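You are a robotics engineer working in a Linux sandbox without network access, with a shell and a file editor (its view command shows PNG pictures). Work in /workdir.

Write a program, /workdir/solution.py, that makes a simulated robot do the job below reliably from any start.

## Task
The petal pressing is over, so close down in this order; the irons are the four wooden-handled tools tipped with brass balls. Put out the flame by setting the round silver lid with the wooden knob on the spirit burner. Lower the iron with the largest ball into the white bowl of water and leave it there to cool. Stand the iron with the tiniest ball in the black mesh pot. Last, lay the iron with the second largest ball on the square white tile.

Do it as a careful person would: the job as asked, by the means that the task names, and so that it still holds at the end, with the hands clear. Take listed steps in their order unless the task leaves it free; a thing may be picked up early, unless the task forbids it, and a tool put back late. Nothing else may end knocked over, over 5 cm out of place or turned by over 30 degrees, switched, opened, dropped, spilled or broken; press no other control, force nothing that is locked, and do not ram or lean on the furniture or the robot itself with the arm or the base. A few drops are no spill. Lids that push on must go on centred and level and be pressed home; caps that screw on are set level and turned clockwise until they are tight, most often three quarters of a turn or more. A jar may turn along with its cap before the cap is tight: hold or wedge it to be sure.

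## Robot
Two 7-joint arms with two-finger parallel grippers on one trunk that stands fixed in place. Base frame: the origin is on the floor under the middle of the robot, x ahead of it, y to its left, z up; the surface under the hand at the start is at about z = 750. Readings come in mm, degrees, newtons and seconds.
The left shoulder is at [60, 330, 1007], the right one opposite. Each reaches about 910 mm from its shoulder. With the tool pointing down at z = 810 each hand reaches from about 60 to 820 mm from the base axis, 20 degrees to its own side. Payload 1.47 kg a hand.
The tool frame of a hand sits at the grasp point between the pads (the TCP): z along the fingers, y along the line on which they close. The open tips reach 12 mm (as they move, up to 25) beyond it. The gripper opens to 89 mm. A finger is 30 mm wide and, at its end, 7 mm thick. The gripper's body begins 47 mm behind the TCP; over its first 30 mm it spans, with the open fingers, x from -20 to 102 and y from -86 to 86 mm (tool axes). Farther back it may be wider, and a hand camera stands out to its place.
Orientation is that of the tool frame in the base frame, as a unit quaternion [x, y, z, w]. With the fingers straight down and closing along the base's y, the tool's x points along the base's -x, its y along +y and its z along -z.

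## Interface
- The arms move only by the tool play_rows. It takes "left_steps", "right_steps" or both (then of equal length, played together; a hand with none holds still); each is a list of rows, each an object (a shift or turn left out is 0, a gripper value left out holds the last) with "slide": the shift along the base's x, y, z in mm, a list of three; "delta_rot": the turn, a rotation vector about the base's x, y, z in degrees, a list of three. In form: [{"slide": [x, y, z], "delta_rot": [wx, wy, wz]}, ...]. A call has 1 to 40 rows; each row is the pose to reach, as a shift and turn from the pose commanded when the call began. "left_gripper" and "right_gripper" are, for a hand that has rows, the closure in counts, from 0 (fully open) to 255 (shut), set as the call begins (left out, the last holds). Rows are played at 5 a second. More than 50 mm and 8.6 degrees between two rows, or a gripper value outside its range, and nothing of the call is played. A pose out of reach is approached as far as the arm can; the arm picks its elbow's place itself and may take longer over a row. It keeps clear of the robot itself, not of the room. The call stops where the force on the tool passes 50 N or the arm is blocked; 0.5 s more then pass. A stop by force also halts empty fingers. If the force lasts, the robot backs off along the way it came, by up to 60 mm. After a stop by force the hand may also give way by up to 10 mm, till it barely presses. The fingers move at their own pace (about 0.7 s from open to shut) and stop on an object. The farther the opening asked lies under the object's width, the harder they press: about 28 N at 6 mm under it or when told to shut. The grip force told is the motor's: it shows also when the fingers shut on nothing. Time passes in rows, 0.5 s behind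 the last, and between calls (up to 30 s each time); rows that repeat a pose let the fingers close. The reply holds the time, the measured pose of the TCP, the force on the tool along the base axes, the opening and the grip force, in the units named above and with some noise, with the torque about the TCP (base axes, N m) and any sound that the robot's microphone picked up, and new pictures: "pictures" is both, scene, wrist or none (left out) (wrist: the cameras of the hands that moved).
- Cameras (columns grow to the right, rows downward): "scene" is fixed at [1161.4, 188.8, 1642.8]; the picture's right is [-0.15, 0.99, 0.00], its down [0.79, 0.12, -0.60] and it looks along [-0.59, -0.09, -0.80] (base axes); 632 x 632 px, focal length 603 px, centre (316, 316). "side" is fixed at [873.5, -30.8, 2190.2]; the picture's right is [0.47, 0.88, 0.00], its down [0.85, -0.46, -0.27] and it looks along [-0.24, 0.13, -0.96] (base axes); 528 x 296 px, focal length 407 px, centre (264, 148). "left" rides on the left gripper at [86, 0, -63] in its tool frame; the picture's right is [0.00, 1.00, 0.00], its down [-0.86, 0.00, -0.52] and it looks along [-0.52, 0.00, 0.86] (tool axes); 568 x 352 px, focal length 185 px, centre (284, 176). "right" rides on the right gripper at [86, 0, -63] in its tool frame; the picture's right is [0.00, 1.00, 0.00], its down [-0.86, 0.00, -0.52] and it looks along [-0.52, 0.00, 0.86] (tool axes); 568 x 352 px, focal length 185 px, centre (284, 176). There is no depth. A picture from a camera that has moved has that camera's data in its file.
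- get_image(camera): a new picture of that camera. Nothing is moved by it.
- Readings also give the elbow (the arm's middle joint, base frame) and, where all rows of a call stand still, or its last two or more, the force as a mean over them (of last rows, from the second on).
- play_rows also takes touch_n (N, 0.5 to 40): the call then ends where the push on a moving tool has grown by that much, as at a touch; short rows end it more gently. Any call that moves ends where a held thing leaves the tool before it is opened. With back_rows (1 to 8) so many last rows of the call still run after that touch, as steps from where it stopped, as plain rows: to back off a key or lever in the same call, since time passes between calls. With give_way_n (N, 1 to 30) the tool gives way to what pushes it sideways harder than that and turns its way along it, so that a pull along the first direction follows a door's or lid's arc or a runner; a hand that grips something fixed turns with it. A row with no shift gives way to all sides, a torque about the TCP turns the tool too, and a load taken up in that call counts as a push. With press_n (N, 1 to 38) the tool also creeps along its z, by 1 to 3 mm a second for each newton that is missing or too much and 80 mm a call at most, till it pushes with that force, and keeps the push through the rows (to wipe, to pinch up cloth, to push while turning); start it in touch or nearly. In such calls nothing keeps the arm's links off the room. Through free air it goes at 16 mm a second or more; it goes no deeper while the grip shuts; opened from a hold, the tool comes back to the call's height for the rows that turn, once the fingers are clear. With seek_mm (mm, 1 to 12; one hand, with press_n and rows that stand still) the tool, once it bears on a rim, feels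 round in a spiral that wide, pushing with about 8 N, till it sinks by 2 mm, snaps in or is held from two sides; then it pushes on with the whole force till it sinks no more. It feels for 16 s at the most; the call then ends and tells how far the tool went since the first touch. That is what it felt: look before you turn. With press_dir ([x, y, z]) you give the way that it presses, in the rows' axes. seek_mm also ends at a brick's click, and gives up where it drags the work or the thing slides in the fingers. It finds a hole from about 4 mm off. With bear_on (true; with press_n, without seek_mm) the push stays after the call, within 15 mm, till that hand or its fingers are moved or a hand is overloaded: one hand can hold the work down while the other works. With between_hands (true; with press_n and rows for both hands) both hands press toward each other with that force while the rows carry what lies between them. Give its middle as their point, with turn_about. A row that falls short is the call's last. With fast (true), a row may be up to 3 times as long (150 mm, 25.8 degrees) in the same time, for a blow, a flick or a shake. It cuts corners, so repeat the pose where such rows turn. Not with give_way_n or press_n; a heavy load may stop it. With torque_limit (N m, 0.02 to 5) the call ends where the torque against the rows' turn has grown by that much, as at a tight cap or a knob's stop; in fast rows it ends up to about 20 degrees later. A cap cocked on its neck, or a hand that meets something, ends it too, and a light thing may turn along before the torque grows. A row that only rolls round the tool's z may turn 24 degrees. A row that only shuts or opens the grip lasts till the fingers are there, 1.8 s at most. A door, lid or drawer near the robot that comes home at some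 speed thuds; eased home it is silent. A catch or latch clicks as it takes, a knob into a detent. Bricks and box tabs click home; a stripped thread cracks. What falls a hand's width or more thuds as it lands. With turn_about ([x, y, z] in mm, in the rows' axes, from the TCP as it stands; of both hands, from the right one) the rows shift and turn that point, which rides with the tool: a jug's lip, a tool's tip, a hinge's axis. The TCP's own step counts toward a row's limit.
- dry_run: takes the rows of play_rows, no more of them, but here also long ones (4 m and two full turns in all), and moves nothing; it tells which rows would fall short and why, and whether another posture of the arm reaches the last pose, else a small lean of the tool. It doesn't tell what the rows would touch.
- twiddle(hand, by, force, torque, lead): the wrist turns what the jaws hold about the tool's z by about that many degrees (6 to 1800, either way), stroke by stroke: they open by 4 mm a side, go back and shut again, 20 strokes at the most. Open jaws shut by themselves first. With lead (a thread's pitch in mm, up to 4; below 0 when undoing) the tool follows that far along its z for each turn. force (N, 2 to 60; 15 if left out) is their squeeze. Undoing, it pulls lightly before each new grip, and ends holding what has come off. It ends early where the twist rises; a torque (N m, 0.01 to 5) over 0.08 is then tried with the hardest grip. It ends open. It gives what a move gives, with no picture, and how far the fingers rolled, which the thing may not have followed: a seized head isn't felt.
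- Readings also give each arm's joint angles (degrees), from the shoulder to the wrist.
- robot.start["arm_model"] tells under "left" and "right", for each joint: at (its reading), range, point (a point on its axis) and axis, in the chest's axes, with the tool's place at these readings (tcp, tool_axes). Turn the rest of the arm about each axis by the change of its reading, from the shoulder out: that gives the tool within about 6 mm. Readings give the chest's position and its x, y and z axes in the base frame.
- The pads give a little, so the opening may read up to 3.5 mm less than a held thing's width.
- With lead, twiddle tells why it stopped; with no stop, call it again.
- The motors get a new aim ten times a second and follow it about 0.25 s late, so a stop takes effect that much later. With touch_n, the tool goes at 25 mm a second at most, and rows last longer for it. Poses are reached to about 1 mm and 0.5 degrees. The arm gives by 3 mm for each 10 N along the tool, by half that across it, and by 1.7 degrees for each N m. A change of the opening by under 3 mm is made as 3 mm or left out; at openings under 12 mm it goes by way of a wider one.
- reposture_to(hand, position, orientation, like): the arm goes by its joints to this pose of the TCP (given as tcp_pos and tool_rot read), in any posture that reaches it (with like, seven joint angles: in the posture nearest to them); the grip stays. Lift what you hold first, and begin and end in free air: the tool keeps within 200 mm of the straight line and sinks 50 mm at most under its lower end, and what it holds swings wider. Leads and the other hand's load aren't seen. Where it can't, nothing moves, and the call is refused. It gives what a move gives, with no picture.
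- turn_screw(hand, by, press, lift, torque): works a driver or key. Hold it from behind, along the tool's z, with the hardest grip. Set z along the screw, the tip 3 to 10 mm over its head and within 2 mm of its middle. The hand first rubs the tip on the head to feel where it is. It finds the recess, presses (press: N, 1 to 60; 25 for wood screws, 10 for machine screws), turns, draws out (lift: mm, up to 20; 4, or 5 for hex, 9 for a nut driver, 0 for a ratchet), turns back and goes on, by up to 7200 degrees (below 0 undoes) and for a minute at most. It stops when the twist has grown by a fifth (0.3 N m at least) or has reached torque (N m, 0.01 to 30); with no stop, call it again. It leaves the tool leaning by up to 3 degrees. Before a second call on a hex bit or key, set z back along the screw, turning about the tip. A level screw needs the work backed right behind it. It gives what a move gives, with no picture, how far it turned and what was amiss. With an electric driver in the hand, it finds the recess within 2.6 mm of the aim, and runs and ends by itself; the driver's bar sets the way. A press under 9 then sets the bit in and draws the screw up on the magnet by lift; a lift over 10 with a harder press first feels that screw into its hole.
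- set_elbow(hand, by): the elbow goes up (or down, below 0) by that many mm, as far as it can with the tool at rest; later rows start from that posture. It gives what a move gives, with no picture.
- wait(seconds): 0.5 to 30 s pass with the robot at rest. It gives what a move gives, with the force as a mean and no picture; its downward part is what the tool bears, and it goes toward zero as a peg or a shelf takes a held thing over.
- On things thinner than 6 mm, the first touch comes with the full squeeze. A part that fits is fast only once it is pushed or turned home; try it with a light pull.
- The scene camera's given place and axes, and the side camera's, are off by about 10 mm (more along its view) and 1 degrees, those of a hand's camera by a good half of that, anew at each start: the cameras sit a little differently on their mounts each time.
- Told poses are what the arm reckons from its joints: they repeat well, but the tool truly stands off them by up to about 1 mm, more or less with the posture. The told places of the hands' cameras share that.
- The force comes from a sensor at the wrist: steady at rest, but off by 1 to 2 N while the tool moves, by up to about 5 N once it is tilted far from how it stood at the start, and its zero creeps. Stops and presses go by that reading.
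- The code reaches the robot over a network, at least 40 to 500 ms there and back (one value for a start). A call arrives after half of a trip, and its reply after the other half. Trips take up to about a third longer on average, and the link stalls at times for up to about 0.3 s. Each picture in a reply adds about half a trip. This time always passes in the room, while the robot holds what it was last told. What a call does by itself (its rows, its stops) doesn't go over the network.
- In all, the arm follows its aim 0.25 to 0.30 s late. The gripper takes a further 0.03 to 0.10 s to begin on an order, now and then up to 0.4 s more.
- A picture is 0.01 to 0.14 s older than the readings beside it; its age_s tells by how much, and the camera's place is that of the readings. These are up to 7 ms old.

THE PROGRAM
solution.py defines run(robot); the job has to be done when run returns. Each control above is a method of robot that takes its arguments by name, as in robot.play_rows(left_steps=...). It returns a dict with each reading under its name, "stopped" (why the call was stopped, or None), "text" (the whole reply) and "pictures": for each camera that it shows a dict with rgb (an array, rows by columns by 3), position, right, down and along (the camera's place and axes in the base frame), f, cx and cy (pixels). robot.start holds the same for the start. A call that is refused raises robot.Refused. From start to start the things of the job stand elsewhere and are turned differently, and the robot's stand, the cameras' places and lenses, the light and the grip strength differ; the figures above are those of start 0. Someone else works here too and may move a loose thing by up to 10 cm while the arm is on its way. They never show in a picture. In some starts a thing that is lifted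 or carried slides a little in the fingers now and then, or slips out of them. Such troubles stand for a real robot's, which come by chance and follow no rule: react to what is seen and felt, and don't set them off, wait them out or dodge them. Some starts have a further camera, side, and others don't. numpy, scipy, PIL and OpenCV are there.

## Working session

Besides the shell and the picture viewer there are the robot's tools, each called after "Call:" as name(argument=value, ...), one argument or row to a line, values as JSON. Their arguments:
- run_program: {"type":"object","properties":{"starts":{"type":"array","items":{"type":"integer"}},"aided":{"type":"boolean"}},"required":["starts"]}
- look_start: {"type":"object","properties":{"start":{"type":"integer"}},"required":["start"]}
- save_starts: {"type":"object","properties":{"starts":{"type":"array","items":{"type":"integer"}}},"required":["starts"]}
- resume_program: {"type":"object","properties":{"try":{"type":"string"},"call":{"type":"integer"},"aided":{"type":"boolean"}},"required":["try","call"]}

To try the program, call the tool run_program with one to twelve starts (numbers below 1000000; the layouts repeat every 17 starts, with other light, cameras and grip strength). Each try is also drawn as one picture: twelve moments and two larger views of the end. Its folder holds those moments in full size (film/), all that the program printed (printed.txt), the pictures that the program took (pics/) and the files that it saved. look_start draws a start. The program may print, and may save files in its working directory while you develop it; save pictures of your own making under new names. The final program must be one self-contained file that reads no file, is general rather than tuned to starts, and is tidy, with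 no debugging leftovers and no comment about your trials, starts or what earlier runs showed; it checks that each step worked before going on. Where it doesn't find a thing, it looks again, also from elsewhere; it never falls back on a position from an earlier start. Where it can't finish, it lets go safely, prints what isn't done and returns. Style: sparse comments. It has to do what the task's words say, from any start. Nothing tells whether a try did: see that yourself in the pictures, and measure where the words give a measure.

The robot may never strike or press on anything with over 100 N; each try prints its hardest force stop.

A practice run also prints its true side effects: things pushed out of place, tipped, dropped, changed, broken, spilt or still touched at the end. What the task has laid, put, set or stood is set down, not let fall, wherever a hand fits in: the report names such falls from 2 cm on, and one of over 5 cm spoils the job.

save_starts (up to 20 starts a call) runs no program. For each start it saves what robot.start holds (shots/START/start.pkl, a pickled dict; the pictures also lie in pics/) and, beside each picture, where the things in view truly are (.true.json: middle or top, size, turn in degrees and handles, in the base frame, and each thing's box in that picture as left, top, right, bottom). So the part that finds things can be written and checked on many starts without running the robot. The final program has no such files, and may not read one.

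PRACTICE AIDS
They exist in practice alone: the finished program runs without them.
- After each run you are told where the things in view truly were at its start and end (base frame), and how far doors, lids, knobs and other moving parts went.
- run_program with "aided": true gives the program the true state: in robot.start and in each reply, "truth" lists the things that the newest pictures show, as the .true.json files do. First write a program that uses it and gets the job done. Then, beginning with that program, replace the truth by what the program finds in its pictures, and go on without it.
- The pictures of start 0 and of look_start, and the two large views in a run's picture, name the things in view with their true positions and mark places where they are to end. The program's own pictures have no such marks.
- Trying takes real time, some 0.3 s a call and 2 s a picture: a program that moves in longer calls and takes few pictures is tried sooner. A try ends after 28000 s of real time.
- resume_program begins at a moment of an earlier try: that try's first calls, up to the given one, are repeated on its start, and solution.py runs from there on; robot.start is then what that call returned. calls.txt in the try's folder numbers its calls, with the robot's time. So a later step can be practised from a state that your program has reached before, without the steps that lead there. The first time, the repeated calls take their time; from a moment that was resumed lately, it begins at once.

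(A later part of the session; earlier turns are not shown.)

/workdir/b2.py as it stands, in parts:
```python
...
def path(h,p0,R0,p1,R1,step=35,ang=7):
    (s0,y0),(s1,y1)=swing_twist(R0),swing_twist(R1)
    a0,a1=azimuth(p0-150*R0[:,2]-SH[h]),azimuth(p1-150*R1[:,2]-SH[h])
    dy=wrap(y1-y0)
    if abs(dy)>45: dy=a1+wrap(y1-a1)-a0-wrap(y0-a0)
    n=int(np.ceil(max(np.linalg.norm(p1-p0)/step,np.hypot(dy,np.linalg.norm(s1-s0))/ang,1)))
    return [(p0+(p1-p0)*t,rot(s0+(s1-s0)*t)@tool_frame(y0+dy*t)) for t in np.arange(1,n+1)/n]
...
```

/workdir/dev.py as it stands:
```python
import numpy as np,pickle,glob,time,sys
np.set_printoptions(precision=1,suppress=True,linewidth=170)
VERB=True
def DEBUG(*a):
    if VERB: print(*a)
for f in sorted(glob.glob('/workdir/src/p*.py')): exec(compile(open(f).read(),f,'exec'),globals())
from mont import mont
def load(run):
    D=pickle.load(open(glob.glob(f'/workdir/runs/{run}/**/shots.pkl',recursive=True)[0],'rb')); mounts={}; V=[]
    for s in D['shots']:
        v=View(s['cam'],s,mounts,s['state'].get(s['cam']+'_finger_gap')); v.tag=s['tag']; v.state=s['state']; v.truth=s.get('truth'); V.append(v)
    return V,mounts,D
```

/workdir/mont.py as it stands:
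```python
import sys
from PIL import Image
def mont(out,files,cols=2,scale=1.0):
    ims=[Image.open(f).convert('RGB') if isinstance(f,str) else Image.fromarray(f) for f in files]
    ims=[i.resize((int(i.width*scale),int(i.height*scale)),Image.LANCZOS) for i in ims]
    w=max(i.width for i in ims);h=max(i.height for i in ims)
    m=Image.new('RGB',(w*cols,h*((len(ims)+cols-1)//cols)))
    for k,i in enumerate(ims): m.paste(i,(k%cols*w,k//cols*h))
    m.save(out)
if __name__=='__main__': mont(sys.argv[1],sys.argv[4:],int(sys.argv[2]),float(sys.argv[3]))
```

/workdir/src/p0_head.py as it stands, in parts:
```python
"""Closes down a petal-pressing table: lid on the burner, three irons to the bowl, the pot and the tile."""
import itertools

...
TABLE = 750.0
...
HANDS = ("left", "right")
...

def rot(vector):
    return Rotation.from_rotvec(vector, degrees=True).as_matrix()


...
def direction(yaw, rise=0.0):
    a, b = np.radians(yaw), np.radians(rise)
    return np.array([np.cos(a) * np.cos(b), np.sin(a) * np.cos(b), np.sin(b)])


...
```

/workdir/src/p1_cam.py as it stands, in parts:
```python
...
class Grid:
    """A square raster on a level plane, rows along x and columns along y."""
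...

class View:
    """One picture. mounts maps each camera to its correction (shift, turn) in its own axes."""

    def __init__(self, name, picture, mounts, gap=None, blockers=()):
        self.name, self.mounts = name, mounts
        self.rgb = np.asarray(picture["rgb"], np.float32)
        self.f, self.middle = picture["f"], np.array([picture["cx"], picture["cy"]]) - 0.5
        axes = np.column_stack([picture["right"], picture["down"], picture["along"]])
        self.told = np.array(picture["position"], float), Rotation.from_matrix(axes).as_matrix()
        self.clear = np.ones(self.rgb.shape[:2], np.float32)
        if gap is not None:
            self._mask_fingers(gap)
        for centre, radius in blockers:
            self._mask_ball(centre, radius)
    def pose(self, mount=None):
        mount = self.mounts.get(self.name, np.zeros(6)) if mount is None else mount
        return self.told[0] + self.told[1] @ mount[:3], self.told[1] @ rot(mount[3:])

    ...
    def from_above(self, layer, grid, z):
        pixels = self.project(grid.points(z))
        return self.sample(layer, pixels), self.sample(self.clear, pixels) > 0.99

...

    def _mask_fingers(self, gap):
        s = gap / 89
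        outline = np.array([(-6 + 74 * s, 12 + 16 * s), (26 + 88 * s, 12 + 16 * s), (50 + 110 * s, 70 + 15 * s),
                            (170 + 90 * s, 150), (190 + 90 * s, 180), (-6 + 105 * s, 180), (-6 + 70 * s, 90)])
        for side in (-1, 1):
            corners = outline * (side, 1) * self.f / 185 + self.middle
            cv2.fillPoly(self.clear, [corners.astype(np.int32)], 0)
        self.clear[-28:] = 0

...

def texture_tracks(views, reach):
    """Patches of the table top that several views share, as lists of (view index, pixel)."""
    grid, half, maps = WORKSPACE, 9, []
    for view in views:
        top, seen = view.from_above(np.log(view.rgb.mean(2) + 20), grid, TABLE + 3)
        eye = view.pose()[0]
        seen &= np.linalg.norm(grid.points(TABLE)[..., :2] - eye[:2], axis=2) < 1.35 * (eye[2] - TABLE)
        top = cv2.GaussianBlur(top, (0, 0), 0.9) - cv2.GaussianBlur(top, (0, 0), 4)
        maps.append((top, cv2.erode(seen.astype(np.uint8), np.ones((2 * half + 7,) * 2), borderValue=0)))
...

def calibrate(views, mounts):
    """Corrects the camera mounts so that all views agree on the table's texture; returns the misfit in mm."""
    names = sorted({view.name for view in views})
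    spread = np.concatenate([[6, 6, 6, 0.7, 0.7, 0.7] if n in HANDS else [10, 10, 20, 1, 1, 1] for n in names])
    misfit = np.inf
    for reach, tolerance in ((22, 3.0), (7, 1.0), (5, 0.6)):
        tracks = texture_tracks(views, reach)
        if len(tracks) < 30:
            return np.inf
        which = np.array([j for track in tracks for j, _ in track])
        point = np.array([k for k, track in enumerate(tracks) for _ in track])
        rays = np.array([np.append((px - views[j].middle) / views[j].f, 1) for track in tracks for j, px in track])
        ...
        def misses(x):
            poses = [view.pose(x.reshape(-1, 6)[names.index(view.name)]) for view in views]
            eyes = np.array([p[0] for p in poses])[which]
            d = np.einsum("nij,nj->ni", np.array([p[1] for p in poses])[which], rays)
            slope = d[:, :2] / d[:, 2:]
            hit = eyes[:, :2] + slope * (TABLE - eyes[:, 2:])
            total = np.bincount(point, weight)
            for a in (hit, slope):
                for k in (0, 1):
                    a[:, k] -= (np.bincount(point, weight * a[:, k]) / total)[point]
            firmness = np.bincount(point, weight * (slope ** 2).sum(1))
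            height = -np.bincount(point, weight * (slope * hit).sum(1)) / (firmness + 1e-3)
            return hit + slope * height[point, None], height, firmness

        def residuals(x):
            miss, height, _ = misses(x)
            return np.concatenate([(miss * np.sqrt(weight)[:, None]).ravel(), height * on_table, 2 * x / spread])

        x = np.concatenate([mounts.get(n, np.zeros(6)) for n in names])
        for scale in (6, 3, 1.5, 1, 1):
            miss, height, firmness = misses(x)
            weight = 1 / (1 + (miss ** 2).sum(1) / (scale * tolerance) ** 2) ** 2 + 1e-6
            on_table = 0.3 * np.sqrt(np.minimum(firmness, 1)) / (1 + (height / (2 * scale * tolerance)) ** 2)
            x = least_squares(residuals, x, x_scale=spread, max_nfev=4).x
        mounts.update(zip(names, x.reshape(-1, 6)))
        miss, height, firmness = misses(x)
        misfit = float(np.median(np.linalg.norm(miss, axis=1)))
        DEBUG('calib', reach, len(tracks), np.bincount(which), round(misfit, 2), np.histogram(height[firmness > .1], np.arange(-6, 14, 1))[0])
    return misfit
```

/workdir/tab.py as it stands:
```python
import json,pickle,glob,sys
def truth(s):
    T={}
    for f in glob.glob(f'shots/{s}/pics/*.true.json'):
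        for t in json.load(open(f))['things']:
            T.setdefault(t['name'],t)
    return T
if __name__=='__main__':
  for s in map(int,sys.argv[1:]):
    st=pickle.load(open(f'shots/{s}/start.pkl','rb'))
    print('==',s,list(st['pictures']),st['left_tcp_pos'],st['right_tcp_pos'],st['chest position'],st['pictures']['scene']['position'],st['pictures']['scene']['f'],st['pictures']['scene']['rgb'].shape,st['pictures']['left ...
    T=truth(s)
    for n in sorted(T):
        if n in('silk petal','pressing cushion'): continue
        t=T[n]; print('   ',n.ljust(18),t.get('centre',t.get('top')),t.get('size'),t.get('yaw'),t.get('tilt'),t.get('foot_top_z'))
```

Call:
run_program(
  starts=[0],
  aided=true,
)

```text
start 0: the program ran to its end; ended at 97 s after 45 calls; force stops 0; side effects: quench bowl tipped; spilled 153 ml or g; quench bowl was pushed out of place; ball iron tiny is still touched; something was spilt; picture: runs/004_start0/film.png
truly, at the start (base frame, mm): snuffer lid middle [370.0, 79.0, 769.0], turned 94.0 degrees; spirit burner middle [444.0, -136.0, 776.0], turned 114.0 degrees; large ball iron middle [321.0, -46.0, 770.0], turned 132.0 degrees; water bowl middle [523.0, 46.0, 778.0], turned 94.0 degrees; tiny ball iron middle [279.0, 255.0, 763.0], turned 94.0 degrees; pen pot middle [919.0, 210.0, 799.0], turned -167.0 degrees; medium ball iron middle [333.0, 250.0, 764.0], turned 95.0 degrees; ceramic tile top [482.0, 243.0, 758.0], turned 94.0 degrees; silk petal middle [525.0, -178.0, 757.0], its own corners [[546.0, -190.0, 758.0], [548.0, -165.0, 757.0], [507.0, -161.0, 757.0], [511.0, -208.0, 760.0]], 100% lying open; glass board middle [426.0, -262.0, 753.0], turned 94.0 degrees; silk petal middle [529.0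, -209.0, 756.0], its own corners [[549.0, -224.0, 756.0], [548.0, -190.0, 756.0], [516.0, -192.0, 757.0], [505.0, -227.0, 757.0]], 100% lying open; small ball iron middle [585.0, -130.0, 763.0], turned 100.0 degrees; silk petal middle [555.0, -218.0, 759.0], its own corners [[573.0, -236.0, 757.0], [575.0, -198.0, 757.0], [531.0, -209.0, 761.0], [542.0, -237.0, 757.0]], 100% lying open; silk petal middle [392.0, -360.0, 798.0], its own corners [[415.0, -378.0, 797.0], [412.0, -335.0, 799.0], [376.0, -326.0, 801.0], [376.0, -391.0, 797.0]], 100% lying open; pressing cushion middle [375.0, -334.0, 775.0]; silk petal middle [558.0, -222.0, 756.0], its own corners [[576.0, -241.0, 756.0], [576.0, -198.0, 756.0], [535.0, -204.0, 757.0], [539.0, -241.0, 756.0]], 100% lying open
truly, at the end (base frame, mm): snuffer lid middle [445.0, -136.0, 801.0], turned 96.0 degrees; spirit burner middle [445.0, -136.0, 776.0], turned 114.0 degrees; large ball iron middle [402.0, 92.0, 769.0], turned 160.0 degrees; water bowl middle [502.0, 52.0, 792.0], turned 79.0 degrees; tiny ball iron middle [279.0, 255.0, 893.0], turned 94.0 degrees; pen pot middle [919.0, 210.0, 799.0], turned -167.0 degrees; medium ball iron middle [333.0, 250.0, 764.0], turned 95.0 degrees; ceramic tile top [482.0, 243.0, 758.0], turned 94.0 degrees; dial middle [362.0, 410.0, 798.0], turned to 0.0 degrees (shut 0.0, open 355.0); kitchen timer middle [362.0, 410.0, 767.0], turned 94.0 degrees; sponge middle [465.0, 408.0, 766.0]; ceramic tile middle [482.0, 243.0, 754.0], turned 94.0 degrees; silk petal middle [392.0, -360.0, 798.0], its own corners [[415.0, -378.0, 797.0], [412.0, -335.0, 799.0], [376.0, -326.0, 801.0], [376.0, -391.0, 797.0]], 100% lying open; pressing cushion middle [375.0, -334.0, 775.0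]; glass board middle [426.0, -262.0, 753.0], turned 94.0 degrees; silk petal middle [496.0, -309.0, 757.0], its own corners [[515.0, -327.0, 758.0], [507.0, -286.0, 758.0], [476.0, -288.0, 758.0], [478.0, -338.0, 756.0]], 100% lying open
truly, parts that move: dial turns from 0 (shut) to 355 (open) degrees: 0 at the start, 0 to 0 on the way, 0 at the end; lighter trigger slides from 0 (shut) to 8 (open) mm: -0 at the start, -0 to -0 on the way, -0 at the end
, 'foot_top_z': [751.0, 960.0]}
rel r 69.5 err [ 0.   0.  -0.1] at [442.8, 79.8, 859.5] F [0.0, -0.4, -0.2] M [0.07, 0.03, -0.03] gap 35.7 0.0 q [21 35 23 90 10 69 56]  []
 r 71.2 err [ 0.  -0.1  0.1] at [442.8, 79.7, 859.6] F [0.0, -0.5, -0.2] M [0.07, 0.02, -0.04] gap 49.6 0.2 q [21 35 23 90 10 69 56]  []
{'name': 'large ball iron', 'centre': [402.0, 92.0, 769.0], 'size': [214.0, 38.0, 38.0], 'yaw': 160.0, 'tilt': 5, 'foot_top_z': [743.0, 795.0]}
bowldone r 72.4 err [ 0.3 -0.1  0.5] at [470.8, 69.0, 923.5] F [-0.1, -0.6, -0.1] M [0.08, 0.0, -0.04] gap 49.6 0.1 q [20 35 22 80  9 80 57]  []
{'name': 'large ball iron', 'centre': [402.0, 92.0, 769.0], 'size': [214.0, 38.0, 38.0], 'yaw': 160.0, 'tilt': 5, 'foot_top_z': [743.0, 795.0]} {'name': 'water bowl', 'centre': [502.0, 52.0, 792.0], 'size': [116.0, 113.0, 56.0], 'yaw': 79.0, 'tilt': 52, 'foot_top_z': [715.0, 870.0]}
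 r 74.9 err [-0.4 -0.4 -0.6] at [349.6, -150.4, 1049.4] F [-0.3, -0.7, 0.0] M [0.1, -0.02, -0.06] gap 49.6 0.1 q [  3 -13  15 116  19  96  35]  []
 r 79.8 err [0.2 1.  0.2] at [350.2, -379.0, 1100.2] F [-0.2, -0.3, -0.1] M [0.04, -0.03, -0.01] gap 49.6 0.0 q [  18  -38  -18  126  -11   90 -117]  []
 l 81.8 err [-0.5 -0.3 -0.2] at [275.8, 293.3, 929.0] F [0.0, 0.2, 0.5] M [-0.01, 0.0, -0.01] gap 46.7 0.0 q [ 24 -63 -32 167  -9  69 -76]  []
hover l 83.2 err [-0.1  0.1  0.2] at [276.2, 293.7, 819.4] F [0.0, 0.1, 0.5] M [0.0, -0.01, 0.01] gap 46.7 0.1 q [ 24 -47 -45 178 -16  43 -84]  []
empty W [0.0, -0.1, 0.3] [0.01, -0.01, 0.01]
 l 87.6 err [-0.   0.2 -0.3] at [276.3, 293.8, 778.9] F [0.1, 0.0, 0.3] M [0.02, 0.02, -0.02] gap 46.7 0.0 q [ 31 -34 -54 180 -15  28 -89]  []
grip l 89.4 err [-0.1  0.   0.1] at [276.2, 293.8, 779.0] F [0.1, 0.0, 0.7] M [0.06, 0.05, -0.02] gap 26.4 27.7 q [ 31 -34 -54 180 -15  28 -89]  []
up l 90.7 err [ 0.1 -0.3 -0.1] at [276.3, 293.5, 808.9] F [0.0, 0.0, -0.5] M [0.03, -0.01, -0.01] gap 26.4 28.2 q [ 25 -44 -47 178 -17  39 -84]  []
tiny ball iron W [0.0, -0.1, -0.5] [0.04, -0.01, -0.01]
{'name': 'tiny ball iron', 'centre': [279.0, 254.0, 793.0], 'size': [186.0, 29.0, 29.0], 'yaw': 94.0, 'tilt': 2, 'foot_top_z': [776.0, 810.0]}
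up2 l 94.7 err [-0.6  0.2  0.3] at [275.6, 294.0, 909.3] F [0.1, 0.2, -0.4] M [0.0, 0.01, -0.02] gap 26.4 27.7 q [ 23 -62 -34 169 -11  65 -77]  []
tiny ball iron W [0.0, 0.2, -0.3] [0.01, -0.01, -0.02]
{'name': 'tiny ball iron', 'centre': [279.0, 255.0, 893.0], 'size': [186.0, 29.0, 29.0], 'yaw': 94.0, 'tilt': 2, 'foot_top_z': [876.0, 910.0]}
```

```bash
cd /workdir; cut -c1-230 runs/004_start0/printed.txt | sed -n '8,48p' | grep -v '^survey' | sed 's/ q \[.*\] / /; s/err \[[^]]*\]//' ; ls runs/004_start0 runs/004_start0/pics | grep -v json | tr '\n' ' '
```

```text
hover r 19.4  at [370.1, 78.9, 830.2] F [-0.3, 0.7, -0.1] M [-0.11, -0.04, -0.01] gap 44.7 0.0  []
 r 22.0  at [369.7, 78.7, 789.5] F [0.0, 0.2, 0.7] M [0.0, -0.02, 0.0] gap 44.7 0.0 stopped in row 3 (right hand): the force on the tool changed by as much as was asked; the comm
lidgrip r 24.0  at [370.1, 79.6, 791.1] F [0.2, -0.3, 4.0] M [0.08, 0.11, 0.0] gap 19.7 28.1  []
lidup r 25.5  at [369.4, 77.9, 897.9] F [-0.2, -0.1, -0.5] M [0.01, -0.02, -0.01] gap 19.7 28.3  []
lid W [0.0, -0.4, -0.4] [0.06, 0.0, 0.0]
over r 29.6  at [444.3, -136.1, 900.2] F [-0.4, -0.1, -0.4] M [0.01, -0.05, -0.01] gap 19.7 28.0  []
over2 r 30.7  at [443.9, -136.0, 845.2] F [-0.3, 0.2, -0.5] M [-0.03, -0.04, 0.0] gap 19.7 28.1  []
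seat r 34.2  at [444.5, -135.7, 823.3] F [0.1, -0.1, 0.2] M [0.02, -0.05, 0.0] gap 19.7 27.6 stopped in row 14 (right hand): the force on the tool changed by as much as was asked; t
t: 34.2
left_tcp_pos: [379.9, 380.4, 1099.9]
left_tool_rot: [-0.5, 0.866, 0.002, dict_keys(['stopped', 'text', 't', 'left_tcp_pos', 'left_tool_rot', 'left_force', 'left_ft_torque', 'left_finger_gap', 'left_grasp_force', 'left_joint angles', 'left_elbow', 'right_tcp_pos', 'ri
seat W [-0.1, -0.4, 0.0] [0.03, -0.05, -0.01]
 r 38.0  at [444.5, -135.7, 823.3] F [-0.1, -0.2, -0.1] M [0.03, -0.01, -0.01] gap 45.2 0.0  []
done r 39.4  at [443.5, -135.9, 929.8] F [0.3, -0.4, -0.1] M [0.06, 0.04, 0.0] gap 45.2 0.0  []
{'name': 'snuffer lid', 'centre': [445.0, -136.0, 801.0], 'size': [69.0, 67.0, 38.0], 'yaw': 96.0, 'tilt': 0, 'foot_top_z': [782.0, 820.0]}
 r 43.3  at [301.5, -24.6, 927.5] F [-0.1, 0.3, 0.1] M [-0.03, 0.0, -0.01] gap 45.2 0.1  []
hover r 44.8  at [302.0, -24.9, 817.8] F [-0.3, 0.1, -0.1] M [-0.01, -0.03, 0.0] gap 45.2 0.0  []
empty W [0.0, -0.2, 0.1] [0.03, 0.01, 0.0]
 r 49.1  at [301.6, -24.7, 777.5] F [-0.3, 0.0, 0.4] M [0.02, -0.03, 0.0] gap 45.2 0.0  []
grip r 50.9  at [301.6, -24.8, 777.6] F [0.0, -0.2, 0.2] M [0.03, -0.01, -0.01] gap 25.5 27.7  []
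up r 52.2  at [301.9, -24.6, 807.7] F [0.1, -0.1, -1.5] M [0.11, 0.07, 0.01] gap 25.5 28.4  []
large ball iron W [-0.2, 0.2, -0.9] [0.08, 0.02, 0.02]
{'name': 'large ball iron', 'centre': [321.0, -45.0, 796.0], 'size': [214.0, 38.0, 38.0], 'yaw': 132.0, 'tilt': 14, 'foot_top_z': [752.0, 839.0]}
up2 r 56.2  at [302.0, -24.9, 907.8] F [-0.2, -0.1, -3.0] M [0.19, 0.12, 0.0] gap 25.5 28.4  []
large ball iron W [0.0, -0.2, -3.0] [0.19, 0.16, -0.01]
{'name': 'large ball iron', 'centre': [320.0, -44.0, 890.0], 'size': [214.0, 38.0, 38.0], 'yaw': 132.0, 'tilt': 38, 'foot_top_z': [809.0, 972.0]}
overbowl r 61.1  at [444.1, 74.8, 937.0] F [-0.1, -0.5, -2.8] M [0.1, 0.09, -0.04] gap 25.5 28.0  []
{'name': 'large ball iron', 'centre': [455.0, 70.0, 908.0], 'size': [214.0, 38.0, 38.0], 'yaw': 159.0, 'tilt': 73, 'foot_top_z': [800.0, 1016.0]}
 r 63.0  at [440.8, 80.5, 875.4] F [-8.0, 1.9, 18.3] M [-0.04, 0.02, -0.06] gap 25.5 27.8  []
inbowl r 65.8  at [442.3, 80.1, 859.5] F [0.1, -0.3, -2.5] M [0.11, 0.07, -0.03] gap 25.2 27.4 stopped in row 11 (right hand): the force on the tool changed by as much as was asked; the
bowl W [0.2, -0.3, -2.6] [0.11, 0.04, -0.02]
{'name': 'large ball iron', 'centre': [446.0, 79.0, 855.0], 'size': [214.0, 38.0, 38.0], 'yaw': 162.0, 'tilt': 64, 'foot_top_z': [751.0, 960.0]}
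rel r 69.5  at [442.8, 79.8, 859.5] F [0.0, -0.4, -0.2] M [0.07, 0.03, -0.03] gap 35.7 0.0  []
 r 71.2  at [442.8, 79.7, 859.6] F [0.0, -0.5, -0.2] M [0.07, 0.02, -0.04] gap 49.6 0.2  []
{'name': 'large ball iron', 'centre': [402.0, 92.0, 769.0], 'size': [214.0, 38.0, 38.0], 'yaw': 160.0, 'tilt': 5, 'foot_top_z': [743.0, 795.0]}
bowldone r 72.4  at [470.8, 69.0, 923.5] F [-0.1, -0.6, -0.1] M [0.08, 0.0, -0.04] gap 49.6 0.1  []
{'name': 'large ball iron', 'centre': [402.0, 92.0, 769.0], 'size': [214.0, 38.0, 38.0], 'yaw': 160.0, 'tilt': 5, 'foot_top_z': [743.0, 795.0]} {'name': 'water bowl', 'centre': [502.0, 52.0, 792.0], 'size': [116.0, 113.0, 56.0], '
 r 74.9  at [349.6, -150.4, 1049.4] F [-0.3, -0.7, 0.0] M [0.1, -0.02, -0.06] gap 49.6 0.1  []
 r 79.8  at [350.2, -379.0, 1100.2] F [-0.2, -0.3, -0.1] M [0.04, -0.03, -0.01] gap 49.6 0.0  []
 l 81.8  at [275.8, 293.3, 929.0] F [0.0, 0.2, 0.5] M [-0.01, 0.0, -0.01] gap 46.7 0.0  []
hover l 83.2  at [276.2, 293.7, 819.4] F [0.0, 0.1, 0.5] M [0.0, -0.01, 0.01] gap 46.7 0.1  []
runs/004_start0: calls.txt film film.png pics printed.txt shots.pkl solution.py  runs/004_start0/pics: 000_left.png 000_right.png 000_scene.png 000_side.png 002_right.png 003_right.png 005_right.png 008_right.png 010_right.png 013_right.png 014_right.png 017_right.png 017_scene.png 018_right.png 018_scene.png 019_right.png 019_scene.png 022_right.png 022_scene.png 024_right.png 028_right.png 030_right.png 030_scene.png 032_right.png 032_scene.png 034_right.png 034_scene.png 036_right.png 036_scene.png 038_right.png 038_scene.png 040_right.png 040_scene.png 045_left.png 049_left.png 050_left.png 050_scene.png 052_left.png 052_scene.png 
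```

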